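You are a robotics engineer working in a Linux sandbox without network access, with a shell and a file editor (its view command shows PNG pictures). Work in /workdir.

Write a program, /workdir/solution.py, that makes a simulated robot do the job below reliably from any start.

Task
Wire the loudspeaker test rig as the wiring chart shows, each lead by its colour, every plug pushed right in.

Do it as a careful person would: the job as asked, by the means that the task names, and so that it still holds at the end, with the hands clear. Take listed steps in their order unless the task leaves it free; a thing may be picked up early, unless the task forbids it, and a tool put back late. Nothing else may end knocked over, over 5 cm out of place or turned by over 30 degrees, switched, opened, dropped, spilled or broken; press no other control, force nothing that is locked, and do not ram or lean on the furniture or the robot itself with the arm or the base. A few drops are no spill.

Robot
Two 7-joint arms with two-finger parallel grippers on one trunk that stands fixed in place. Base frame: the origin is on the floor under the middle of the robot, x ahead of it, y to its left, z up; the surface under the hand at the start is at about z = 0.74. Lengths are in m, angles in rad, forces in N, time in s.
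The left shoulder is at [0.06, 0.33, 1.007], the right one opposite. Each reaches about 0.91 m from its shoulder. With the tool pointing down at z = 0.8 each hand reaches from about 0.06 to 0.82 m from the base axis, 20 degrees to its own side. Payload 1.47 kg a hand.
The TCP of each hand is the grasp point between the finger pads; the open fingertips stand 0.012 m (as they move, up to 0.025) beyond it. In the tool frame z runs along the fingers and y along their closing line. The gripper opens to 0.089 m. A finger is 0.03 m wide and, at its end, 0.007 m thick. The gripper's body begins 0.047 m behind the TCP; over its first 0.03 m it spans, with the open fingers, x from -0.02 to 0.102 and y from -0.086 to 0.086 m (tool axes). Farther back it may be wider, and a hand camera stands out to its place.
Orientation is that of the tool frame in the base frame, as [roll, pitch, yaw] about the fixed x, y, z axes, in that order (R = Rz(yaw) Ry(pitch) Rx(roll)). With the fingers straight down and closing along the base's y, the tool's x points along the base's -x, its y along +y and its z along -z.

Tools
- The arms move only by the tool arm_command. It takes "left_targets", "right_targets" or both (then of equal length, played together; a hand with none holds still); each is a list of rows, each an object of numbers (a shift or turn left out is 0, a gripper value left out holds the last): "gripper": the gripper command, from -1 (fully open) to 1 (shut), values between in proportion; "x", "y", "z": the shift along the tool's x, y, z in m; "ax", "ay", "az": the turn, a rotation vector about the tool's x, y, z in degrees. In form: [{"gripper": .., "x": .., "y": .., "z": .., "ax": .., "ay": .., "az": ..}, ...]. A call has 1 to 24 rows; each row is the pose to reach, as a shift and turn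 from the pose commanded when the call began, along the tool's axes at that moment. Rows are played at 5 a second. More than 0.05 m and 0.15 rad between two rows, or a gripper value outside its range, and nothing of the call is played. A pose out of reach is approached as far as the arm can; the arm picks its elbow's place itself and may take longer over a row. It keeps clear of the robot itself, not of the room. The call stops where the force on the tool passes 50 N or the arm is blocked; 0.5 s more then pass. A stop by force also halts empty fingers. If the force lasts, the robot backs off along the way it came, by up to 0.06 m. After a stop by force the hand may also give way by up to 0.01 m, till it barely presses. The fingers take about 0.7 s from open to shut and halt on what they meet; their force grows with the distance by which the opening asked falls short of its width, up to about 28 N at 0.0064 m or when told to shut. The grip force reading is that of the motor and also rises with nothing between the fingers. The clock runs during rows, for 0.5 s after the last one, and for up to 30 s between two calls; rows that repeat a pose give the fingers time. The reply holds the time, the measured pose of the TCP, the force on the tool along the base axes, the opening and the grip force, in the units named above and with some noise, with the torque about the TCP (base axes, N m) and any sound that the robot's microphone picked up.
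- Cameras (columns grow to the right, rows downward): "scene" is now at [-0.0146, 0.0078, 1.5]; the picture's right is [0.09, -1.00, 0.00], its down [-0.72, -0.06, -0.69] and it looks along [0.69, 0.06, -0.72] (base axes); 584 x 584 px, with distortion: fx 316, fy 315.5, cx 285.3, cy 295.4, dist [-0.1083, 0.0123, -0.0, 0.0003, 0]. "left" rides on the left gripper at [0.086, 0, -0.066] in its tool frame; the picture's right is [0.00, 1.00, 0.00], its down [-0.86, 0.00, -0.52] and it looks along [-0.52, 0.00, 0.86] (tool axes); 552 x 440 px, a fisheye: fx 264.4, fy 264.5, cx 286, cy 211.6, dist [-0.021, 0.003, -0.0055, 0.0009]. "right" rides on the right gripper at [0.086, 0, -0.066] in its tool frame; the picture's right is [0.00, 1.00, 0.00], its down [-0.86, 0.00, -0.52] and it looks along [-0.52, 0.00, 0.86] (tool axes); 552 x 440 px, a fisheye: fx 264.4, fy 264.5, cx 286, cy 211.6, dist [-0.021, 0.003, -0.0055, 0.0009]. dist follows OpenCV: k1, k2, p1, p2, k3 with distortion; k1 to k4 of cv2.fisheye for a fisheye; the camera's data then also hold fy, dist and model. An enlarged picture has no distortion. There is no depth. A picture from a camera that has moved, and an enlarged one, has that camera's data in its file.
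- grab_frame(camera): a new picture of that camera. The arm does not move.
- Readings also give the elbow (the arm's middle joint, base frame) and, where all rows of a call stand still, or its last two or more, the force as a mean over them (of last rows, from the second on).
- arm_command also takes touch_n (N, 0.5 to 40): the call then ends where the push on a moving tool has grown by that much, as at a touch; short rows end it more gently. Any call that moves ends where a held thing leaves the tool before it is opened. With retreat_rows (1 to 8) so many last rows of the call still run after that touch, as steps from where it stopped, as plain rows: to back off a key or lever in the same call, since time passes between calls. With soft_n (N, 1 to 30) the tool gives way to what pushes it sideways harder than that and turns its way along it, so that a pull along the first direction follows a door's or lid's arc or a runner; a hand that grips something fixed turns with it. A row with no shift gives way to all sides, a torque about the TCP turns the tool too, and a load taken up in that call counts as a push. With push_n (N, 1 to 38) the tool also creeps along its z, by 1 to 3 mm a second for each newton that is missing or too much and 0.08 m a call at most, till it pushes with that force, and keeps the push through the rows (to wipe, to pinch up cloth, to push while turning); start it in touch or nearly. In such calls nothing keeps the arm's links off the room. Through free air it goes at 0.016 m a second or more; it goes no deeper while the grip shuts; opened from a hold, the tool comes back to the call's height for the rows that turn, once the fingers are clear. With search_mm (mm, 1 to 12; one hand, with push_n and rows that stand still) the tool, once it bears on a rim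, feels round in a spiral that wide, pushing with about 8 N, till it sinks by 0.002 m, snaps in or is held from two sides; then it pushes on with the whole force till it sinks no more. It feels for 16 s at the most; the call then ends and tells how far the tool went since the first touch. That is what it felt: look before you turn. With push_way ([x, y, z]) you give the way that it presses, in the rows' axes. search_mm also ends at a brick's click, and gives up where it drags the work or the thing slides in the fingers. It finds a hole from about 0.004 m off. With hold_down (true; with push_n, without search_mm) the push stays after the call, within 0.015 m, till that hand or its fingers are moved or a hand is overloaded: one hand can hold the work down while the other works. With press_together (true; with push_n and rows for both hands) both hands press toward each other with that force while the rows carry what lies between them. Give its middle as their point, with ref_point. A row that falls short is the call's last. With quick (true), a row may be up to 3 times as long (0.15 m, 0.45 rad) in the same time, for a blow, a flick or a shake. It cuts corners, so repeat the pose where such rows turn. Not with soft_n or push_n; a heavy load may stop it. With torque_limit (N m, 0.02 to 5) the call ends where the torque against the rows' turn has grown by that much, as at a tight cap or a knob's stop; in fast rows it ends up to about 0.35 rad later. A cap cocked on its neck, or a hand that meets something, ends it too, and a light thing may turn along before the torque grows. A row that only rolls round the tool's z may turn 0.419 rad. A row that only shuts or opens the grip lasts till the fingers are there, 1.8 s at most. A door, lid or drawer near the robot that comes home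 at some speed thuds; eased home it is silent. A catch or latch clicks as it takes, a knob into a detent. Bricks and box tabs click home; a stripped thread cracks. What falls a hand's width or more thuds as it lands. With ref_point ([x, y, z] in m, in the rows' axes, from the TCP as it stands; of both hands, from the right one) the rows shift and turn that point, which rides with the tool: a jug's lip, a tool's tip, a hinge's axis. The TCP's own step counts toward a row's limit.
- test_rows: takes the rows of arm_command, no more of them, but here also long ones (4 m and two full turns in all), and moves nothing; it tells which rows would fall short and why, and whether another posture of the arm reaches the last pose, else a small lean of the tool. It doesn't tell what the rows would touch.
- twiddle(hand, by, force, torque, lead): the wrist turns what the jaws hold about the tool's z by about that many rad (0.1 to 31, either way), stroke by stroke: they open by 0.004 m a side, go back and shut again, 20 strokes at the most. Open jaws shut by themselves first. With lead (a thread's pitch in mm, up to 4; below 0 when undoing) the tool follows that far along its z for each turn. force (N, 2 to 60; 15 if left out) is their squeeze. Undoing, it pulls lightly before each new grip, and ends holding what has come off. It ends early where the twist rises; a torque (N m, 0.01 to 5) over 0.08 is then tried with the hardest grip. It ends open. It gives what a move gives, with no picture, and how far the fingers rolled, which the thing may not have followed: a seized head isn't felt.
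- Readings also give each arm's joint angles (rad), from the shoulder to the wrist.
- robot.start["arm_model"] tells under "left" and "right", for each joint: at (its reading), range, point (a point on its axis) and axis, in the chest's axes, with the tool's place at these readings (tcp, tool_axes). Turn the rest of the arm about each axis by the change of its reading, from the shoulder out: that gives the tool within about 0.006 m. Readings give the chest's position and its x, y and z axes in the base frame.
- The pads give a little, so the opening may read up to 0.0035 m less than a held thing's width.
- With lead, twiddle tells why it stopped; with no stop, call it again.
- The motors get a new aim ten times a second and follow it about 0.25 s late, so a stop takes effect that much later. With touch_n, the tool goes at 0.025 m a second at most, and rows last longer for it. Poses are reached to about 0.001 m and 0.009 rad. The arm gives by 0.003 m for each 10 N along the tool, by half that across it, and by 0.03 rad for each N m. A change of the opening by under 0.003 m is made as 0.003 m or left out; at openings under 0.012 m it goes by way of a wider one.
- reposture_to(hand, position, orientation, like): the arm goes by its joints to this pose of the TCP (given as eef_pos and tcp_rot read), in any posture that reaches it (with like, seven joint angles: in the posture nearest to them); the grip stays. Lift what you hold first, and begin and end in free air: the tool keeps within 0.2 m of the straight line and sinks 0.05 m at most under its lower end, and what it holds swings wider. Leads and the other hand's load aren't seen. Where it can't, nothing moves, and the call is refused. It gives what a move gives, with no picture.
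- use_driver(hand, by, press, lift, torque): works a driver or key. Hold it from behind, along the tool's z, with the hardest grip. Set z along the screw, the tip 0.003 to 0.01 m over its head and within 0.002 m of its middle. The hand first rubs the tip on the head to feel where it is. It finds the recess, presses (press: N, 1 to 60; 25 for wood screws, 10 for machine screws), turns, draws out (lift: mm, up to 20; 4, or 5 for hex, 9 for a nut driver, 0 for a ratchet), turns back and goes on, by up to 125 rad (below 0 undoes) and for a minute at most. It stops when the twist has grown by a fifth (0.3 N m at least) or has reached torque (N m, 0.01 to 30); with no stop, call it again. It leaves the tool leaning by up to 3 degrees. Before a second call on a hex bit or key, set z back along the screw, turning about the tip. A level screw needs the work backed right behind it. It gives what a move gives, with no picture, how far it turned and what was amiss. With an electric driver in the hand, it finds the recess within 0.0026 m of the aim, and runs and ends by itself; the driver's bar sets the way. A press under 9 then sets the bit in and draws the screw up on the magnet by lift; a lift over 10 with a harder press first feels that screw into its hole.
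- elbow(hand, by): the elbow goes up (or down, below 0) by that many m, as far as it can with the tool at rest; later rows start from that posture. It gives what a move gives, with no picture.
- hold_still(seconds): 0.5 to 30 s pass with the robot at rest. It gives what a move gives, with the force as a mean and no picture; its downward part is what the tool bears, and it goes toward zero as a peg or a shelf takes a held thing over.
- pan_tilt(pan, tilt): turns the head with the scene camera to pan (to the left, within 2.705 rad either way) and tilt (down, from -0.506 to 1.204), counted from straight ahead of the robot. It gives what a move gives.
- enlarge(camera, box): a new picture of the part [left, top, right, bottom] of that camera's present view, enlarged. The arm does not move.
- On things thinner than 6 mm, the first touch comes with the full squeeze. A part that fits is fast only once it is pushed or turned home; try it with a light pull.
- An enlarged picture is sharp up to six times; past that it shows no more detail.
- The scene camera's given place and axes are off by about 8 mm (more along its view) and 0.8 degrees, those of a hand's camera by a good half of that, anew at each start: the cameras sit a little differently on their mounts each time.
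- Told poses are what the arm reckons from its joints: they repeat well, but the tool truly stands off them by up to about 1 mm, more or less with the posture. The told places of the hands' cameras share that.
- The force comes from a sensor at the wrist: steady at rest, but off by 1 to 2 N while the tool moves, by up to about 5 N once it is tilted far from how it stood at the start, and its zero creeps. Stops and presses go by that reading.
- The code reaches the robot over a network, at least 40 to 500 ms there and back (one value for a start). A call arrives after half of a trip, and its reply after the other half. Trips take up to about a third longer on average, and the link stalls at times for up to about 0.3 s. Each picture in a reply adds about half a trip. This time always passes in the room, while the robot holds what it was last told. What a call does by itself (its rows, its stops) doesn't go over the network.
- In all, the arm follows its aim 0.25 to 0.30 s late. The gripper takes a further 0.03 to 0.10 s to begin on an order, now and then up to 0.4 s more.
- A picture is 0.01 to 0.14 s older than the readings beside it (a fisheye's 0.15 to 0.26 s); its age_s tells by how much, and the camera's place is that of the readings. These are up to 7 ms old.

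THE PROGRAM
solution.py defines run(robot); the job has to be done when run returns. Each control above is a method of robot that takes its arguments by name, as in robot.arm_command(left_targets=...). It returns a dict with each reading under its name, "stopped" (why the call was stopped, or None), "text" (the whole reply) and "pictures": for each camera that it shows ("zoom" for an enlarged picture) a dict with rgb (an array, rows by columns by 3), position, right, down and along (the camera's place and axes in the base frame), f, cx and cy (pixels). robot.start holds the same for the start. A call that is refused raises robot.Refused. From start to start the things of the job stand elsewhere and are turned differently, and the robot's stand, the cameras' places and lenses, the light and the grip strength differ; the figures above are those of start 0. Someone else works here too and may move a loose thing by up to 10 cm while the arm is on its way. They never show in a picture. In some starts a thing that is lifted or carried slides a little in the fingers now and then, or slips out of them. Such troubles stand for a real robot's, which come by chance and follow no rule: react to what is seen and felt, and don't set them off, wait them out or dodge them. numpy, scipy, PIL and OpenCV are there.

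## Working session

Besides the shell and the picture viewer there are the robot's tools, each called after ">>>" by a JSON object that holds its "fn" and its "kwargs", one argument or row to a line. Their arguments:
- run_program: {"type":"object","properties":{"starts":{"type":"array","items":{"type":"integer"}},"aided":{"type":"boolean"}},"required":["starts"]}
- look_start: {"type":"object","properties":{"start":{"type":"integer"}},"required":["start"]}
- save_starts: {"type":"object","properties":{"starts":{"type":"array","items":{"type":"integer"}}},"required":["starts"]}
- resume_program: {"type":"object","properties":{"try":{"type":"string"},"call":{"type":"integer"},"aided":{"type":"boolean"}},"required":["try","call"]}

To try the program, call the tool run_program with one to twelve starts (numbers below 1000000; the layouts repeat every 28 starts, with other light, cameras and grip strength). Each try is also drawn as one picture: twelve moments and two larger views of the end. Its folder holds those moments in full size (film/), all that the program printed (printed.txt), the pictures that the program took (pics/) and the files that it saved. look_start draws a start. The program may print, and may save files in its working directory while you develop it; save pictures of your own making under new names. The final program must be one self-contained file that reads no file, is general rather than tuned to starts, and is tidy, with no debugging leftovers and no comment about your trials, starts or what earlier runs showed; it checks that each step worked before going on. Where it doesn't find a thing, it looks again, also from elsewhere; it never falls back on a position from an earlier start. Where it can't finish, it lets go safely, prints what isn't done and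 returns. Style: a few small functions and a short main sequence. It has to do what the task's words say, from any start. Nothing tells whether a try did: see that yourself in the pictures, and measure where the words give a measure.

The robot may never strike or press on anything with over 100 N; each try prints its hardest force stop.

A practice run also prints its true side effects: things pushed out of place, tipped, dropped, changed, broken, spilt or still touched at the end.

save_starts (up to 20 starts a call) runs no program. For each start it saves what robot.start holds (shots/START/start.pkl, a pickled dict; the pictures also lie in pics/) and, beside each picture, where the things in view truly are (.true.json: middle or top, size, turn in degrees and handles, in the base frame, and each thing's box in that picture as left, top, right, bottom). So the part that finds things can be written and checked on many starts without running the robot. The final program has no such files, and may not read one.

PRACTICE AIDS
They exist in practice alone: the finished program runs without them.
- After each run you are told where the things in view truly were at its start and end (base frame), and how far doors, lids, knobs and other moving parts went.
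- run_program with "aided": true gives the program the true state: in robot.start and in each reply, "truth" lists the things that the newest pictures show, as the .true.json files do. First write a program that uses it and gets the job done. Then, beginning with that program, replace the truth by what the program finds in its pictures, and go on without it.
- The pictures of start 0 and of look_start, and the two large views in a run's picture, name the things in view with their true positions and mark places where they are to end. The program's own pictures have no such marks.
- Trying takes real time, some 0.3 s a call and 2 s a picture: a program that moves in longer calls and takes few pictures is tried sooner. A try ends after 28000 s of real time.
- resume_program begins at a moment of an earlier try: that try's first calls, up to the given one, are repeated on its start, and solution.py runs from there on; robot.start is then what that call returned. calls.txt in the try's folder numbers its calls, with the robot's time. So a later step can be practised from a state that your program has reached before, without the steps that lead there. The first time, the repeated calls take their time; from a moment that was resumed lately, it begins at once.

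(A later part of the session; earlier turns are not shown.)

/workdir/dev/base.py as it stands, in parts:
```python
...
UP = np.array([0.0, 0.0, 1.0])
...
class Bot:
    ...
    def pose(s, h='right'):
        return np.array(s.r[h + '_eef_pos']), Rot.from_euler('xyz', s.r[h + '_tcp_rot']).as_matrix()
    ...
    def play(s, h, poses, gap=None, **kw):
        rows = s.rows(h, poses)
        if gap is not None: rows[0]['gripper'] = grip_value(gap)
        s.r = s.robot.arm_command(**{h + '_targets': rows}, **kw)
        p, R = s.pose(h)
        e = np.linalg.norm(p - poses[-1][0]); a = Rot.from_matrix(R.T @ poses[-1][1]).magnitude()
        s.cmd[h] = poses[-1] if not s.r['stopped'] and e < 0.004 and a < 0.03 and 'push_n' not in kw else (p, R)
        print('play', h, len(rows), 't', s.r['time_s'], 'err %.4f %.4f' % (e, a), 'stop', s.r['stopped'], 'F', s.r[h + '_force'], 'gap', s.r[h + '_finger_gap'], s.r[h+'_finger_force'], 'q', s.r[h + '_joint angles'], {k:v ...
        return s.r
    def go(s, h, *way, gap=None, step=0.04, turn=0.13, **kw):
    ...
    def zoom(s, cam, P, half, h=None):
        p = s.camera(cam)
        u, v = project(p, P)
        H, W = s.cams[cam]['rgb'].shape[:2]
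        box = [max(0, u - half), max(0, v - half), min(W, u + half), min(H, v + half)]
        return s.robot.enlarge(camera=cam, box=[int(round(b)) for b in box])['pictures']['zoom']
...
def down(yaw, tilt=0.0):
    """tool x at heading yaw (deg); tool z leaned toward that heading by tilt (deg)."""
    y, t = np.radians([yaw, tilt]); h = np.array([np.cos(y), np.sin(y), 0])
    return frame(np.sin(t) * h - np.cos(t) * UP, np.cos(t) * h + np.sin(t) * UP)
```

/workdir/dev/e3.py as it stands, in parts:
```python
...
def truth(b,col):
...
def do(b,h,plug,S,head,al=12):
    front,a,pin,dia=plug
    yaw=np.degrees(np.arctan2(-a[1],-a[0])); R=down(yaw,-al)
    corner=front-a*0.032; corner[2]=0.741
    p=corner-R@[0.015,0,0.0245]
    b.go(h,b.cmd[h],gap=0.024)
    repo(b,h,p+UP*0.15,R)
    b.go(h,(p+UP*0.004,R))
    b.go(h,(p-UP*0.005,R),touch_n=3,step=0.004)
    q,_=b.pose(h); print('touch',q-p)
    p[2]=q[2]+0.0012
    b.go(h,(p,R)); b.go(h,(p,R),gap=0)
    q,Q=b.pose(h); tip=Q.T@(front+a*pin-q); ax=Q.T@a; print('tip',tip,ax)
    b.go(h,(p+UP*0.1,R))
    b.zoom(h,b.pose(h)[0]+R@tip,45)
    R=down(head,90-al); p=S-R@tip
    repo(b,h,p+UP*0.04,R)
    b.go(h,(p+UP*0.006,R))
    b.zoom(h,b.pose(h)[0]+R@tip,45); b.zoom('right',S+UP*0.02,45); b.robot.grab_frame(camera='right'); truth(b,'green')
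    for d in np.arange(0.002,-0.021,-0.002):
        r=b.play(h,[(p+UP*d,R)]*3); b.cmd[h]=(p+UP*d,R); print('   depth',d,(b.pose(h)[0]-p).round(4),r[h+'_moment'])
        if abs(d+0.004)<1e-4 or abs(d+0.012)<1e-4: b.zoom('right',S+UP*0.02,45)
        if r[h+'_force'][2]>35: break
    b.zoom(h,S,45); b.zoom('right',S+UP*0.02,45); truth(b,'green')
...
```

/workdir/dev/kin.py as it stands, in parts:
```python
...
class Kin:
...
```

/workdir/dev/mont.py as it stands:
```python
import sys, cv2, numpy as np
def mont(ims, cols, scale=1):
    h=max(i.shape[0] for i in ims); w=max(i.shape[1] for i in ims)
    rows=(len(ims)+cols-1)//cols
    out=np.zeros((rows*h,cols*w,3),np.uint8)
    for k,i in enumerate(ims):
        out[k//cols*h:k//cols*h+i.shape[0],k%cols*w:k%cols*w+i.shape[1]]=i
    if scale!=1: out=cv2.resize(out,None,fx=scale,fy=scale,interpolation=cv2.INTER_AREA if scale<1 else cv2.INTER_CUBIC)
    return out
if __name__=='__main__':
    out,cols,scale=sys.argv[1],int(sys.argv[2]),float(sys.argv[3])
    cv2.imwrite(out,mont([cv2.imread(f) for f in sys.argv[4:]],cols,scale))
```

View /workdir/view/a.png

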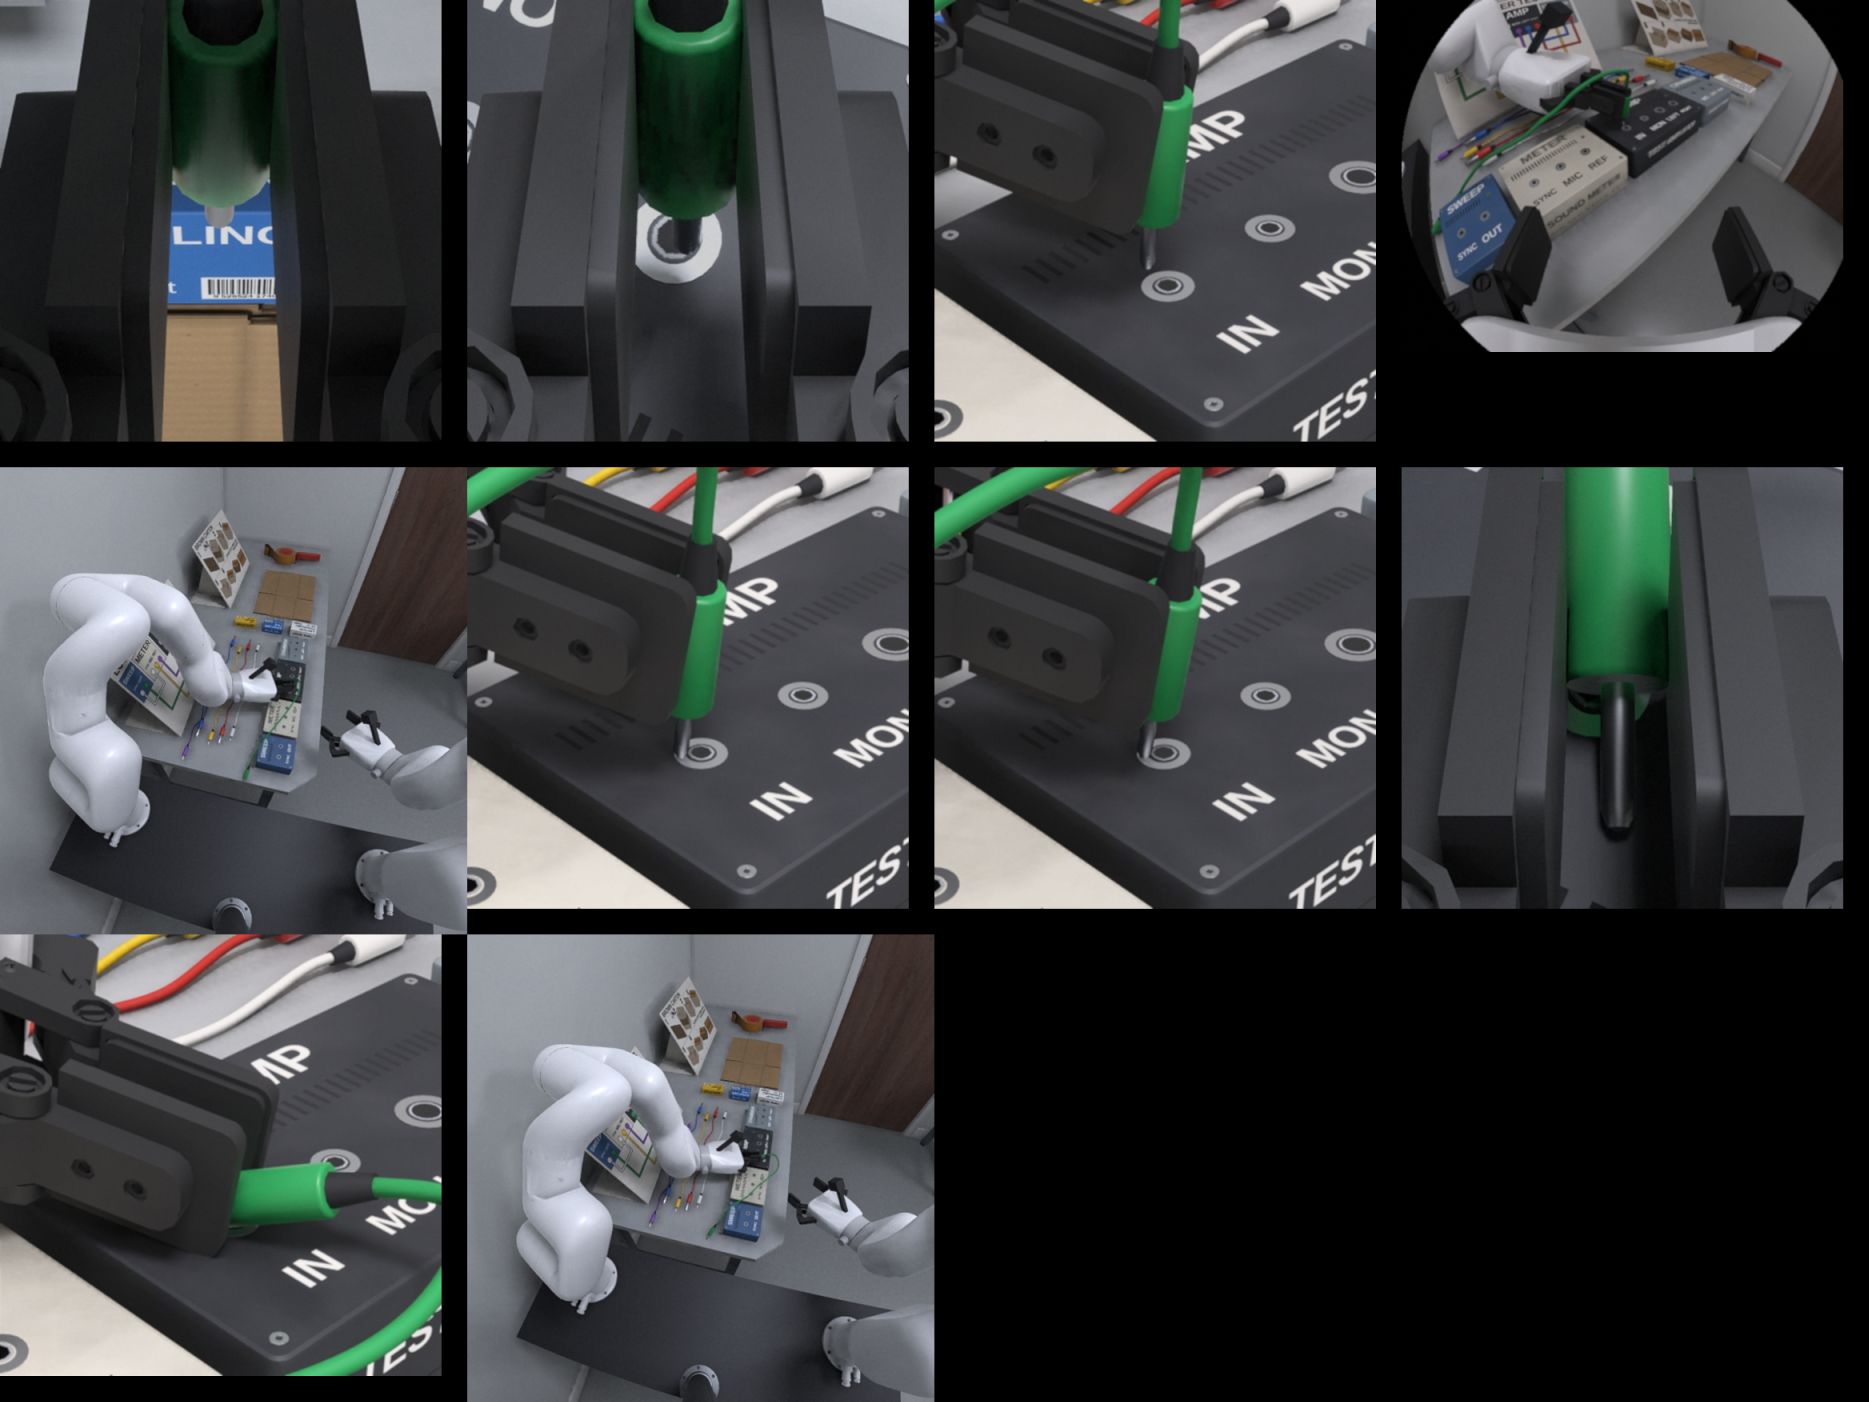

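```bash
cd /workdir; python3 - <<'E'
s=open('dev/e3.py').read()
s=s[:s.index("    b.go(h,(p+UP*0.1,R))")]+'''    look=lambda: b.robot.enlarge(camera=h,box=[236,195,336,295])
    look()
    b.go(h,(p+UP*0.1,R)); look()
    p0,R0=b.cmd[h]
    R=down(head,90-al); p=S-R@tip+UP*0.04
    w=Rot.from_matrix(R0.T@R).as_rotvec()
    for t in (0.33,0.66,1):
        b.go(h,(p0+(p-p0)*t,R0@Rot.from_rotvec(w*t).as_matrix())); look()
        if t<1: b.r=b.robot.elbow(hand=h,by=0.1); print(b.r['time_s'],b.r[h+'_elbow'],b.r[h+'_joint angles'])
    b.robot.hold_still(seconds=5); look(); truth(b,'green')
def run(robot):
    b=Bot(robot); b.kin={h:Kin(robot.start,h) for h in ('left','right')}
    b.go('right',([0.35,-0.4,1.1],down(180)))
    P=sorted(truth(b,'green'),key=lambda p:p[0][0])
    do(b,'left',P[1],np.array([0.527,P[1][0][1]-0.115,0.785]),-75)
'''
open('dev/e4.py','w').write(s)
E
cat dev/base.py dev/kin.py dev/e4.py > solution.py
```

```text
(no output)
```

>>> {"fn": "run_program", "kwargs": {
  "starts": [1,3,10],
  "aided": true
}}

```text
start 1: the program ran to its end; ended at 29 s after 22 calls; force stops 0; side effects: rig green lead b is still touched; picture: runs/008_start1/film.png
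truly, at the start (base frame, m): green lead middle [0.476, 0.083, 0.743]; green plug middle [0.284, 0.085, 0.746], turned -93.0 degrees; green plug middle [0.67, 0.083, 0.746], turned 92.0 degrees; white lead middle [0.551, 0.112, 0.743]; white plug middle [0.358, 0.115, 0.746], turned -94.0 degrees; white plug middle [0.744, 0.11, 0.746], turned 91.0 degrees; red lead middle [0.547, 0.145, 0.743]; red plug middle [0.346, 0.145, 0.747], turned -93.0 degrees; red plug middle [0.748, 0.146, 0.747], turned 92.0 degrees; yellow lead middle [0.523, 0.175, 0.743]; yellow plug middle [0.33, 0.175, 0.746], turned 102.0 degrees; yellow plug middle [0.716, 0.175, 0.746], turned 96.0 degrees; blue lead middle [0.554, 0.213, 0.743]; blue plug middle [0.353, 0.217, 0.747], turned -94.0 degrees; blue plug middle [0.755, 0.21, 0.747], turned 92.0 degrees; purple lead middle [0.456, 0.231, 0.743]
truly, at the end (base frame, m): green lead middle [0.418, -0.002, 0.842]; green plug middle [0.292, 0.091, 0.748], turned -124.0 degrees; green plug middle [0.527, -0.032, 0.851], turned 103.0 degrees; white lead middle [0.551, 0.112, 0.743]; white plug middle [0.358, 0.115, 0.746], turned -95.0 degrees; white plug middle [0.744, 0.11, 0.746], turned 92.0 degrees; red lead middle [0.547, 0.145, 0.743]; red plug middle [0.346, 0.145, 0.747], turned -93.0 degrees; red plug middle [0.748, 0.146, 0.747], turned 92.0 degrees; yellow lead middle [0.523, 0.175, 0.743]; yellow plug middle [0.33, 0.175, 0.746], turned 102.0 degrees; yellow plug middle [0.716, 0.175, 0.746], turned 96.0 degrees; blue lead middle [0.554, 0.213, 0.743]; blue plug middle [0.353, 0.217, 0.747], turned -94.0 degrees; blue plug middle [0.755, 0.21, 0.747], turned 92.0 degrees; purple lead middle [0.456, 0.231, 0.743]
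.746], 'size': [0.012, 0.012, 0.052], 'yaw': 92.0, 'tilt': 90, 'foot_top_z': [0.74, 0.752]}
play left 1 t 4.3 err 0.0001 0.0000 stop None F [0.1, 0.1, -0.4] gap 0.0236 0.0 q [0.335, -0.473, -0.075, 2.215, -0.033, 1.396, -2.864] {}
repo 2.1000000000000005 0.9793359097356817 [ 4.160e-01  5.060e-01 -1.000e-03  1.554e+00 -1.070e-01  8.920e-01
 -2.667e+00] [0.407, 0.51, 0.014, 1.546, -0.119, 0.901, -2.662] [ 2.1622414e-05 -7.0000000e-04 -2.8329158e-04] [0.233, 0.2553, 1.2368] None
play left 4 t 8.0 err 0.0002 0.0019 stop None F [0.1, -0.1, -0.1] gap 0.0236 0.1 q [0.394, 0.724, 0.016, 1.648, -0.171, 0.585, -2.602] {}
play left 3 t 9.4 err 0.0051 0.0019 stop stopped in row 3 (left hand): the force on the tool changed by as much as was asked; the commanded pose now lies on the row's line, as far along as the tool got F [0.4, 0.2, 0.0] gap 0.0236 0.1 q [0.393, 0.73, 0.017, 1.649, -0.173, 0.576, -2.601] {}
touch [-0.00037838  0.0003      0.00011671]
play left 1 t 10.4 err 0.0009 0.0019 stop None F [0.0, 0.1, -0.5] gap 0.0236 0.0 q [0.393, 0.731, 0.017, 1.642, -0.173, 0.581, -2.601] {}
play left 1 t 11.5 err 0.0009 0.0019 stop None F [0.2, 0.1, -0.6] gap 0.0121 27.7 q [0.393, 0.731, 0.017, 1.642, -0.173, 0.581, -2.601] {}
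tip [-0.03013594  0.00063045  0.03034992] [-9.78030743e-01 -9.24657013e-04  2.08458655e-01]
play left 3 t 13.4 err 0.0009 0.0023 stop None F [0.6, -0.2, -0.5] gap 0.0121 27.8 q [0.367, 0.567, 0.056, 1.604, -0.162, 0.785, -2.627] {}
play left 6 t 15.7 err 0.0013 0.0031 stop None F [0.1, -0.1, -0.7] gap 0.0121 27.5 q [0.14, 0.552, 0.246, 1.665, 0.387, 0.867, -2.527] {}
17.1 [0.2527, 0.29, 1.2301] [0.14, 0.55, 0.244, 1.669, 0.387, 0.866, -2.529]
play left 6 t 19.1 err 0.0008 0.0044 stop None F [-0.1, -0.2, -0.8] gap 0.0121 27.9 q [-0.058, 0.51, 0.408, 1.92, 1.068, 0.817, -2.571] {}
20.4 [0.2461, 0.32, 1.2389] [-0.058, 0.51, 0.407, 1.918, 1.065, 0.817, -2.571]
play left 6 t 22.4 err 0.0007 0.0025 stop None F [0.1, -0.5, -1.5] gap 0.0121 27.6 q [-0.229, 0.52, 0.595, 2.218, 1.916, 0.901, -2.805] {}
{'name': 'green lead', 'centre': [0.418, -0.002, 0.842], 'corners': [[0.31, 0.076, 0.754], [0.524, -0.033, 0.894], [0.527, -0.032, 0.875], [0.31, 0.076, 0.754]], 'top_z': 0.916}
{'name': 'green plug', 'centre': [0.292, 0.091, 0.748], 'size': [0.012, 0.012, 0.052], 'yaw': -124.0, 'tilt': 77, 'foot_top_z': [0.735, 0.762]}
{'name': 'green plug', 'centre': [0.527, -0.032, 0.851], 'size': [0.012, 0.012, 0.052], 'yaw': 103.0, 'tilt': 0, 'foot_top_z': [0.825, 0.877]}

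start 3: the program ran to its end; ended at 26 s after 22 calls; force stops 0; side effects: rig green lead b is still touched; picture: runs/008_start3/film.png
truly, at the start (base frame, m): green lead middle [0.47, 0.12, 0.743]; green plug middle [0.277, 0.117, 0.746], turned -92.0 degrees; green plug middle [0.663, 0.125, 0.746], turned 93.0 degrees; white lead middle [0.521, 0.155, 0.743]; white plug middle [0.328, 0.147, 0.746], turned -90.0 degrees; white plug middle [0.714, 0.164, 0.746], turned 95.0 degrees; red lead middle [0.547, 0.195, 0.743]; red plug middle [0.346, 0.195, 0.747], turned -93.0 degrees; red plug middle [0.748, 0.195, 0.747], turned 92.0 degrees; yellow lead middle [0.523, 0.225, 0.743]; yellow plug middle [0.33, 0.225, 0.746], turned 102.0 degrees; blue lead middle [0.547, 0.255, 0.743]; blue plug middle [0.346, 0.255, 0.747], turned -94.0 degrees; blue plug middle [0.748, 0.255, 0.747], turned 93.0 degrees; purple lead middle [0.527, 0.286, 0.743]; purple plug middle [0.334, 0.286, 0.746], turned 102.0 degrees
truly, at the end (base frame, m): green lead middle [0.467, 0.094, 0.786]; green plug middle [0.288, 0.119, 0.746], turned 85.0 degrees; green plug middle [0.639, 0.107, 0.844], turned 66.0 degrees; white lead middle [0.521, 0.155, 0.743]; white plug middle [0.328, 0.147, 0.746], turned -90.0 degrees; white plug middle [0.714, 0.164, 0.746], turned 95.0 degrees; red lead middle [0.547, 0.195, 0.743]; red plug middle [0.346, 0.195, 0.747], turned -93.0 degrees; red plug middle [0.748, 0.195, 0.747], turned 92.0 degrees; yellow lead middle [0.523, 0.225, 0.743]; yellow plug middle [0.33, 0.225, 0.746], turned 102.0 degrees; yellow plug middle [0.716, 0.225, 0.746], turned 95.0 degrees; blue lead middle [0.547, 0.255, 0.743]; blue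 plug middle [0.346, 0.255, 0.747], turned -94.0 degrees; blue plug middle [0.748, 0.255, 0.747], turned 93.0 degrees; purple lead middle [0.527, 0.286, 0.743]
'name': 'green plug', 'centre': [0.663, 0.125, 0.746], 'size': [0.012, 0.012, 0.052], 'yaw': 93.0, 'tilt': 90, 'foot_top_z': [0.74, 0.752]}
play left 1 t 4.4 err 0.0001 0.0000 stop None F [0.1, -0.1, -0.1] gap 0.024 0.0 q [-1.093, -0.283, 0.724, 2.056, 0.192, 1.304, 2.702] {}
repo 4.1 2.341605214804897 [ 1.249  0.839 -1.225  1.617  0.836  1.075  3.054] [1.248, 0.84, -1.225, 1.616, 0.841, 1.077, 3.056] [ 2.12587629e-04 -6.61421821e-05 -1.83291580e-04] [0.1799, 0.1282, 1.189] None
play left 4 t 10.1 err 0.0012 0.0063 stop None F [0.3, 0.1, 0.3] gap 0.024 0.0 q [1.147, 1.005, -0.991, 1.689, 1.026, 0.817, 2.96] {}
play left 3 t 11.4 err 0.0049 0.0050 stop stopped in row 3 (left hand): the force on the tool changed by as much as was asked; the commanded pose now lies on the row's line, as far along as the tool got F [-0.4, 0.4, 0.8] gap 0.024 0.1 q [1.154, 1.025, -1.004, 1.684, 1.049, 0.826, 2.951] {}
touch [-8.74123709e-05  3.38578179e-05 -8.32915802e-05]
play left 1 t 12.2 err 0.0002 0.0108 stop None F [-0.1, 0.3, 0.3] gap 0.024 0.1 q [1.162, 1.026, -1.007, 1.688, 1.044, 0.819, 2.948] {}
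play left 1 t 13.2 err 0.0004 0.0106 stop None F [-0.2, 0.4, 0.2] gap 0.0119 27.5 q [1.162, 1.026, -1.007, 1.688, 1.044, 0.819, 2.948] {}
tip [-3.08616290e-02  9.51227825e-05  3.00032229e-02] [-0.97736111  0.00765603  0.21143946]
play left 3 t 14.6 err 0.0006 0.0105 stop None F [-0.3, 0.3, 0.0] gap 0.0119 27.8 q [1.229, 0.883, -1.148, 1.667, 0.881, 0.972, 3.026] {}
play left 6 t 16.1 err 0.0268 0.3896 stop None F [0.0, 0.2, 0.3] gap 0.0119 27.1 q [1.255, 1.372, -1.653, 1.611, 1.562, 1.644, 3.058] {}
17.2 [0.1981, 0.075, 1.0741] [1.257, 1.351, -1.635, 1.611, 1.541, 1.625, 3.06]
play left 9 t 18.0 err 0.0802 1.1246 stop None F [0.1, 0.3, -0.2] gap 0.0119 27.8 q [1.255, 1.351, -1.635, 1.611, 1.541, 1.625, 3.06] {}
19.1 [0.1981, 0.075, 1.0741] [1.255, 1.351, -1.635, 1.611, 1.541, 1.625, 3.06]
play left 15 t 19.9 err 0.1348 1.8814 stop None F [0.1, 0.2, -0.3] gap 0.0119 27.6 q [1.255, 1.351, -1.635, 1.611, 1.541, 1.625, 3.06] {}
{'name': 'green lead', 'centre': [0.467, 0.094, 0.786], 'corners': [[0.312, 0.116, 0.746], [0.616, 0.101, 0.848], [0.616, 0.101, 0.848], [0.312, 0.116, 0.746]], 'top_z': 0.849}
{'name': 'green plug', 'centre': [0.288, 0.119, 0.746], 'size': [0.012, 0.012, 0.052], 'yaw': 85.0, 'tilt': 90, 'foot_top_z': [0.74, 0.752]}
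{'name': 'green plug', 'centre': [0.639, 0.107, 0.844], 'size': [0.012, 0.012, 0.052], 'yaw': 66.0, 'tilt': 79, 'foot_top_z': [0.832, 0.856]}

start 10: the program ran to its end; ended at 28 s after 22 calls; force stops 0; side effects: rig green lead b is still touched; picture: runs/008_start10/film.png
truly, at the start (base frame, m): green lead middle [0.525, 0.181, 0.743]; green plug middle [0.332, 0.186, 0.746], turned -94.0 degrees; green plug middle [0.718, 0.177, 0.746], turned 91.0 degrees; white lead middle [0.523, 0.215, 0.743]; white plug middle [0.33, 0.215, 0.746], turned -93.0 degrees; white plug middle [0.716, 0.216, 0.746], turned 92.0 degrees; red lead middle [0.547, 0.245, 0.743]; red plug middle [0.346, 0.245, 0.747], turned -93.0 degrees; red plug middle [0.748, 0.246, 0.747], turned 92.0 degrees; yellow lead middle [0.523, 0.275, 0.743]; yellow plug middle [0.33, 0.275, 0.746], turned 102.0 degrees; yellow plug middle [0.716, 0.275, 0.746], turned 96.0 degrees; blue lead middle [0.547, 0.305, 0.743]; blue plug middle [0.346, 0.305, 0.747], turned -94.0 degrees; blue plug middle [0.748, 0.305, 0.747], turned 93.0 degrees; purple lead middle [0.543, 0.339, 0.743]
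truly, at the end (base frame, m): green lead middle [0.496, 0.136, 0.791]; green plug middle [0.329, 0.191, 0.746], turned 65.0 degrees; green plug middle [0.662, 0.146, 0.843], turned 64.0 degrees; white lead middle [0.523, 0.215, 0.743]; white plug middle [0.33, 0.215, 0.746], turned -93.0 degrees; white plug middle [0.716, 0.216, 0.746], turned 92.0 degrees; red lead middle [0.547, 0.245, 0.743]; red plug middle [0.346, 0.245, 0.747], turned -93.0 degrees; red plug middle [0.748, 0.246, 0.747], turned 92.0 degrees; yellow lead middle [0.523, 0.275, 0.743]; yellow plug middle [0.33, 0.275, 0.746], turned 102.0 degrees; yellow plug middle [0.716, 0.275, 0.746], turned 96.0 degrees; blue lead middle [0.547, 0.305, 0.743]; blue plug middle [0.346, 0.305, 0.747], turned -94.0 degrees; blue plug middle [0.748, 0.305, 0.747], turned 93.0 degrees; purple lead middle [0.543, 0.339, 0.743]
t_top_z': [0.74, 0.752]}
{'name': 'green plug', 'centre': [0.718, 0.177, 0.746], 'size': [0.012, 0.012, 0.052], 'yaw': 91.0, 'tilt': 90, 'foot_top_z': [0.74, 0.752]}
play left 1 t 5.5 err 0.0000 0.0000 stop None F [-0.1, 0.0, 0.0] gap 0.024 0.1 q [-0.595, -0.445, 0.183, 2.176, 0.08, 1.405, 2.7] {}
repo 3.8000000000000007 1.3887211494977234 [ 0.794  0.695 -0.76   1.454  0.514  0.982  3.054] [0.794, 0.695, -0.761, 1.456, 0.513, 0.983, 3.053] [-0.00038741  0.00116614 -0.00028329] [0.238, 0.201, 1.2079] None
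play left 4 t 11.6 err 0.0009 0.0033 stop None F [-0.1, 0.1, 0.0] gap 0.024 0.0 q [0.73, 0.892, -0.623, 1.539, 0.651, 0.707, 2.971] {}
play left 3 t 13.0 err 0.0042 0.0033 stop stopped in row 3 (left hand): the force on the tool changed by as much as was asked; the commanded pose now lies on the row's line, as far along as the tool got F [-0.1, 0.4, 0.3] gap 0.024 0.0 q [0.724, 0.901, -0.616, 1.536, 0.656, 0.7, 2.969] {}
touch [ 5.12587629e-04  6.61421821e-05 -7.83291580e-04]
play left 1 t 13.9 err 0.0008 0.0033 stop None F [0.1, 0.1, 0.3] gap 0.024 0.1 q [0.728, 0.897, -0.618, 1.541, 0.656, 0.7, 2.969] {}
play left 1 t 14.9 err 0.0006 0.0058 stop None F [0.3, 0.1, 0.0] gap 0.012 28.4 q [0.723, 0.892, -0.613, 1.546, 0.663, 0.693, 2.96] {}
tip [-0.03145714  0.00012346  0.02985011] [-0.97782196  0.00112138  0.20943483]
play left 3 t 16.3 err 0.0013 0.0056 stop None F [0.0, 0.2, -0.6] gap 0.012 27.2 q [0.777, 0.74, -0.71, 1.518, 0.557, 0.871, 3.025] {}
play left 6 t 18.1 err 0.0165 0.1866 stop None F [-0.2, 0.5, -0.4] gap 0.012 28.1 q [1.016, 1.239, -1.496, 1.475, 1.52, 1.67, 3.061] {}
19.3 [0.2509, 0.121, 1.0989] [1.016, 1.237, -1.494, 1.473, 1.518, 1.669, 3.061]
play left 8 t 20.1 err 0.0819 0.9154 stop None F [0.5, 0.2, 0.0] gap 0.012 28.3 q [1.023, 1.316, -1.581, 1.494, 1.621, 1.761, 3.06] {}
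21.4 [0.2501, 0.1201, 1.0992] [1.021, 1.241, -1.504, 1.492, 1.539, 1.689, 3.06]
play left 13 t 22.2 err 0.1520 1.6903 stop None F [0.3, 0.4, -0.1] gap 0.012 28.1 q [1.023, 1.241, -1.504, 1.494, 1.539, 1.689, 3.06] {}
{'name': 'green lead', 'centre': [0.496, 0.136, 0.791], 'corners': [[0.351, 0.181, 0.746], [0.64, 0.139, 0.851], [0.64, 0.139, 0.851], [0.351, 0.181, 0.746]], 'top_z': 0.855}
{'name': 'green plug', 'centre': [0.329, 0.191, 0.746], 'size': [0.012, 0.012, 0.052], 'yaw': 65.0, 'tilt': 90, 'foot_top_z': [0.74, 0.752]}
{'name': 'green plug', 'centre': [0.662, 0.145, 0.843], 'size': [0.012, 0.012, 0.052], 'yaw': 64.0, 'tilt': 71, 'foot_top_z': [0.828, 0.859]}
```

```bash
cd /workdir; R=$(ls -d runs/* | tail -3); for r in $R; do tail -n 9 $r/printed.txt | cut -c1-200 ; done;  python3 dev/mont.py view/a.png 6 0.5 $(for r in $R; do ls $r/pics/*zoom.png; done)
```

```text
play left 3 t 13.4 err 0.0009 0.0023 stop None F [0.6, -0.2, -0.5] gap 0.0121 27.8 q [0.367, 0.567, 0.056, 1.604, -0.162, 0.785, -2.627] {}
play left 6 t 15.7 err 0.0013 0.0031 stop None F [0.1, -0.1, -0.7] gap 0.0121 27.5 q [0.14, 0.552, 0.246, 1.665, 0.387, 0.867, -2.527] {}
17.1 [0.2527, 0.29, 1.2301] [0.14, 0.55, 0.244, 1.669, 0.387, 0.866, -2.529]
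play left 6 t 19.1 err 0.0008 0.0044 stop None F [-0.1, -0.2, -0.8] gap 0.0121 27.9 q [-0.058, 0.51, 0.408, 1.92, 1.068, 0.817, -2.571] {}
20.4 [0.2461, 0.32, 1.2389] [-0.058, 0.51, 0.407, 1.918, 1.065, 0.817, -2.571]
play left 6 t 22.4 err 0.0007 0.0025 stop None F [0.1, -0.5, -1.5] gap 0.0121 27.6 q [-0.229, 0.52, 0.595, 2.218, 1.916, 0.901, -2.805] {}
{'name': 'green lead', 'centre': [0.418, -0.002, 0.842], 'corners': [[0.31, 0.076, 0.754], [0.524, -0.033, 0.894], [0.527, -0.032, 0.875], [0.31, 0.076, 0.754]], 'top_z': 0.916}
{'name': 'green plug', 'centre': [0.292, 0.091, 0.748], 'size': [0.012, 0.012, 0.052], 'yaw': -124.0, 'tilt': 77, 'foot_top_z': [0.735, 0.762]}
{'name': 'green plug', 'centre': [0.527, -0.032, 0.851], 'size': [0.012, 0.012, 0.052], 'yaw': 103.0, 'tilt': 0, 'foot_top_z': [0.825, 0.877]}
play left 3 t 16.3 err 0.0013 0.0056 stop None F [0.0, 0.2, -0.6] gap 0.012 27.2 q [0.777, 0.74, -0.71, 1.518, 0.557, 0.871, 3.025] {}
play left 6 t 18.1 err 0.0165 0.1866 stop None F [-0.2, 0.5, -0.4] gap 0.012 28.1 q [1.016, 1.239, -1.496, 1.475, 1.52, 1.67, 3.061] {}
19.3 [0.2509, 0.121, 1.0989] [1.016, 1.237, -1.494, 1.473, 1.518, 1.669, 3.061]
play left 8 t 20.1 err 0.0819 0.9154 stop None F [0.5, 0.2, 0.0] gap 0.012 28.3 q [1.023, 1.316, -1.581, 1.494, 1.621, 1.761, 3.06] {}
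21.4 [0.2501, 0.1201, 1.0992] [1.021, 1.241, -1.504, 1.492, 1.539, 1.689, 3.06]
play left 13 t 22.2 err 0.1520 1.6903 stop None F [0.3, 0.4, -0.1] gap 0.012 28.1 q [1.023, 1.241, -1.504, 1.494, 1.539, 1.689, 3.06] {}
{'name': 'green lead', 'centre': [0.496, 0.136, 0.791], 'corners': [[0.351, 0.181, 0.746], [0.64, 0.139, 0.851], [0.64, 0.139, 0.851], [0.351, 0.181, 0.746]], 'top_z': 0.855}
{'name': 'green plug', 'centre': [0.329, 0.191, 0.746], 'size': [0.012, 0.012, 0.052], 'yaw': 65.0, 'tilt': 90, 'foot_top_z': [0.74, 0.752]}
{'name': 'green plug', 'centre': [0.662, 0.145, 0.843], 'size': [0.012, 0.012, 0.052], 'yaw': 64.0, 'tilt': 71, 'foot_top_z': [0.828, 0.859]}
play left 3 t 14.6 err 0.0006 0.0105 stop None F [-0.3, 0.3, 0.0] gap 0.0119 27.8 q [1.229, 0.883, -1.148, 1.667, 0.881, 0.972, 3.026] {}
play left 6 t 16.1 err 0.0268 0.3896 stop None F [0.0, 0.2, 0.3] gap 0.0119 27.1 q [1.255, 1.372, -1.653, 1.611, 1.562, 1.644, 3.058] {}
17.2 [0.1981, 0.075, 1.0741] [1.257, 1.351, -1.635, 1.611, 1.541, 1.625, 3.06]
play left 9 t 18.0 err 0.0802 1.1246 stop None F [0.1, 0.3, -0.2] gap 0.0119 27.8 q [1.255, 1.351, -1.635, 1.611, 1.541, 1.625, 3.06] {}
19.1 [0.1981, 0.075, 1.0741] [1.255, 1.351, -1.635, 1.611, 1.541, 1.625, 3.06]
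play left 15 t 19.9 err 0.1348 1.8814 stop None F [0.1, 0.2, -0.3] gap 0.0119 27.6 q [1.255, 1.351, -1.635, 1.611, 1.541, 1.625, 3.06] {}
{'name': 'green lead', 'centre': [0.467, 0.094, 0.786], 'corners': [[0.312, 0.116, 0.746], [0.616, 0.101, 0.848], [0.616, 0.101, 0.848], [0.312, 0.116, 0.746]], 'top_z': 0.849}
{'name': 'green plug', 'centre': [0.288, 0.119, 0.746], 'size': [0.012, 0.012, 0.052], 'yaw': 85.0, 'tilt': 90, 'foot_top_z': [0.74, 0.752]}
{'name': 'green plug', 'centre': [0.639, 0.107, 0.844], 'size': [0.012, 0.012, 0.052], 'yaw': 66.0, 'tilt': 79, 'foot_top_z': [0.832, 0.856]}
```

View /workdir/view/a.png

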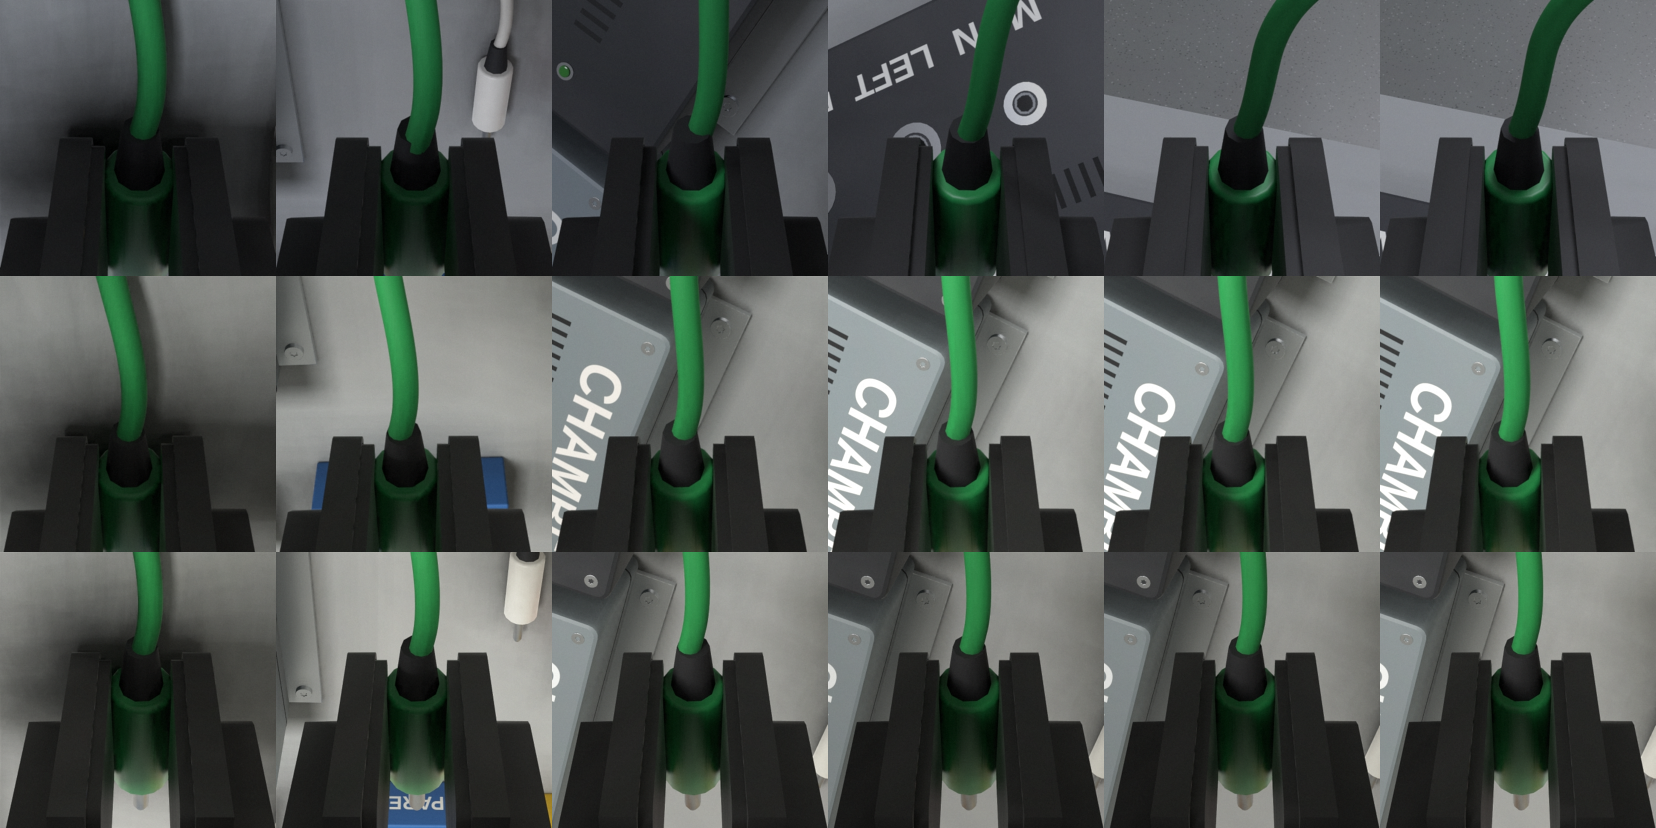

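```bash
cd /workdir; tail -3 runs/008_start1/calls.txt; sed -i "s/^        print('play'/        log('play'/" dev/base.py; cat >> dev/base.py <<'E'
_log = open('log.txt', 'w')
def log(*a):
    print(*a, file=_log, flush=True)
E
cat > dev/e5.py <<'E'
def T(b):
    r=b.robot.grab_frame(camera='scene')
    log([ (t['centre'],t['tilt']) for t in r['truth'] if t['name']=='green plug'])
def run(robot):
    b=Bot(robot); h='left'; log(list(robot.start))
    b.go('right',([0.40,-0.3,1.0],down(110,30)),([0.40,-0.17,0.86],down(50,72)))
    p,R=b.pose(h); R=down(-75,78); p=np.array([0.527,-0.0325,0.785])-R@[-0.0303,0.0003,0.0306]
    S=np.array([0.527,-0.033,0.785])
    b.go(h,(p+UP*0.025,R),(p+UP*0.025,R)); b.zoom(h,S+UP*0.035,46)
    b.go(h,(p+UP*0.005,R),(p+UP*0.005,R)); b.zoom(h,S+UP*0.015,46);b.zoom('right',S+UP*0.02,45)
    for d in np.arange(0.001,-0.029,-0.0015):
        r=b.play(h,[(p+UP*d,R)]*2); b.cmd[h]=(p+UP*d,R); log('   depth',d.round(4),(b.pose(h)[0]-p).round(4),r[h+'_force'],r[h+'_moment'],r['text'][-80:] if 'sound' in r['text'] or 'heard' in r['text'] else '')
        if abs(d+0.005)<1e-4 or abs(d+0.0125)<1e-4: b.zoom('right',S+UP*0.02,45)
        if r[h+'_force'][2]>30: break
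    b.zoom(h,S,46); b.zoom('right',S+UP*0.02,45); T(b)
    q=b.pose(h)[0]; b.go(h,(q,R)); b.go(h,(q,R),gap=0.022); b.go(h,(q-R[:,2]*0.05,R),(q-R[:,2]*0.05,R)); b.zoom(h,S+UP*0.015,46); b.zoom('right',S+UP*0.02,45); T(b)
E
cat dev/base.py dev/e5.py > solution.py
```

```text
20 28.3 s hold_still
21 28.5 s enlarge
22 28.8 s grab_frame
```

>>> {"fn": "resume_program", "kwargs": {
  "try": "008_start1",
  "call": 22,
  "aided": true
}}

```text
start 1: the program ran to its end; ended at 67 s after 39 calls; force stops 0; side effects: none; picture: runs/009_start1/film.png
truly, at the start (base frame, m): green lead middle [0.476, 0.083, 0.743]; green plug middle [0.284, 0.085, 0.746], turned -93.0 degrees; green plug middle [0.67, 0.083, 0.746], turned 92.0 degrees; white lead middle [0.551, 0.112, 0.743]; white plug middle [0.358, 0.115, 0.746], turned -94.0 degrees; white plug middle [0.744, 0.11, 0.746], turned 91.0 degrees; red lead middle [0.547, 0.145, 0.743]; red plug middle [0.346, 0.145, 0.747], turned -93.0 degrees; red plug middle [0.748, 0.146, 0.747], turned 92.0 degrees; yellow lead middle [0.523, 0.175, 0.743]; yellow plug middle [0.33, 0.175, 0.746], turned 102.0 degrees; yellow plug middle [0.716, 0.175, 0.746], turned 96.0 degrees; blue lead middle [0.554, 0.213, 0.743]; blue plug middle [0.353, 0.217, 0.747], turned -94.0 degrees; blue plug middle [0.755, 0.21, 0.747], turned 92.0 degrees; purple lead middle [0.456, 0.231, 0.743]
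truly, at the end (base frame, m): green lead middle [0.42, -0.009, 0.822]; green plug middle [0.293, 0.091, 0.748], turned -126.0 degrees; green plug middle [0.528, -0.033, 0.798], turned 104.0 degrees; white lead middle [0.551, 0.112, 0.743]; white plug middle [0.358, 0.115, 0.746], turned -95.0 degrees; white plug middle [0.744, 0.11, 0.746], turned 92.0 degrees; red lead middle [0.547, 0.145, 0.743]; red plug middle [0.346, 0.145, 0.747], turned -93.0 degrees; red plug middle [0.748, 0.146, 0.747], turned 92.0 degrees; yellow lead middle [0.523, 0.175, 0.743]; yellow plug middle [0.33, 0.175, 0.746], turned 102.0 degrees; yellow plug middle [0.716, 0.175, 0.746], turned 96.0 degrees; blue lead middle [0.554, 0.213, 0.743]; blue plug middle [0.353, 0.217, 0.747], turned -94.0 degrees; blue plug middle [0.755, 0.21, 0.747], turned 92.0 degrees; purple lead middle [0.456, 0.231, 0.743]
```

```bash
cd /workdir; R=$(ls -d runs/* | tail -1); ls $R; grep -v '^play' $R/log.txt | cut -c1-400; grep '^play' $R/log.txt | grep -v '{}' | cut -c1-50,150-400;  python3 dev/mont.py view/a.png 5 0.65 $(ls $R/pics/*zoom.png | tail -9)
```

```text
calls.txt
film
film.png
log.txt
pics
printed.txt
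solution.py
['stopped', 'text', 'time_s', 'left_eef_pos', 'left_tcp_rot', 'left_force', 'left_moment', 'left_finger_gap', 'left_finger_force', 'left_joint angles', 'left_elbow', 'right_eef_pos', 'right_tcp_rot', 'right_force', 'right_moment', 'right_finger_gap', 'right_finger_force', 'right_joint angles', 'right_elbow', 'chest position', 'chest axes', 'head pan, tilt', 'taken', 'truth', 'pictures', 'arm_model
   depth 0.001 [-0.0001 -0.0002  0.0008] [0.2, -0.9, -0.9] [-0.08, -0.08, 0.06] 
   depth -0.0005 [ 0.0005 -0.0002 -0.0002] [1.2, -0.2, 1.5] [-0.18, -0.14, 0.07] 
   depth -0.002 [ 0.0013 -0.0001 -0.0017] [3.2, -0.9, 0.8] [-0.15, -0.2, 0.11] 
   depth -0.0035 [ 0.0013 -0.0001 -0.0029] [2.9, -0.6, 1.5] [-0.12, -0.2, 0.12] 
   depth -0.005 [ 0.0014 -0.0002 -0.0039] [2.5, -0.1, 2.8] [-0.16, -0.19, 0.1] 
   depth -0.0065 [ 0.0013 -0.0001 -0.0056] [2.6, -0.2, 2.4] [-0.13, -0.19, 0.12] 
   depth -0.008 [ 0.0012 -0.0001 -0.007 ] [2.1, 0.4, 3.6] [-0.19, -0.2, 0.14] 
   depth -0.0095 [ 0.0012 -0.     -0.0075] [1.7, 0.8, 5.1] [-0.18, -0.18, 0.12] 
   depth -0.011 [ 0.0011 -0.     -0.0082] [1.1, 1.1, 7.0] [-0.17, -0.17, 0.13] 
   depth -0.0125 [ 0.0014 -0.     -0.0089] [0.8, 1.7, 8.7] [-0.18, -0.15, 0.08] 
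   depth -0.014 [ 0.0014  0.0003 -0.0095] [0.1, 2.2, 10.5] [-0.19, -0.15, 0.12] 
   depth -0.0155 [ 0.0014 -0.0001 -0.012 ] [0.9, 2.0, 8.7] [-0.26, -0.17, 0.1] .0, -0.0001], [-0.0001, 0.0001, 1.0]]
head pan, tilt: [0.251, 0.967]
heard: snap
   depth -0.017 [ 0.0015 -0.0001 -0.0133] [0.8, 2.4, 8.9] [-0.24, -0.16, 0.12] 
   depth -0.0185 [ 0.0016 -0.0001 -0.0134] [-0.1, 3.3, 11.8] [-0.3, -0.12, 0.11] 
   depth -0.02 [ 0.0016 -0.0001 -0.0135] [-0.7, 4.1, 13.8] [-0.36, -0.12, 0.1] 
   depth -0.0215 [ 0.0017 -0.0002 -0.0137] [-1.9, 5.4, 17.8] [-0.45, -0.13, 0.08] 
   depth -0.023 [ 0.0017 -0.0002 -0.0138] [-1.6, 4.4, 19.1] [-0.5, -0.15, 0.09] 
   depth -0.0245 [ 0.0016 -0.0001 -0.0151] [-2.1, 5.0, 20.2] [-0.56, -0.16, 0.08] 
   depth -0.026 [ 0.0016 -0.0001 -0.0156] [-3.7, 7.3, 23.1] [-0.54, -0.07, 0.04] 
   depth -0.0275 [ 0.0017 -0.0001 -0.0156] [-4.7, 8.4, 26.1] [-0.56, -0.04, 0.03] 
[([0.293, 0.091, 0.748], 81), ([0.528, -0.033, 0.798], 1)]
[([0.293, 0.091, 0.748], 81), ([0.528, -0.033, 0.798], 1)]
play left 2 t 52.1 err 0.0038 0.0117 stop None F ['}
```

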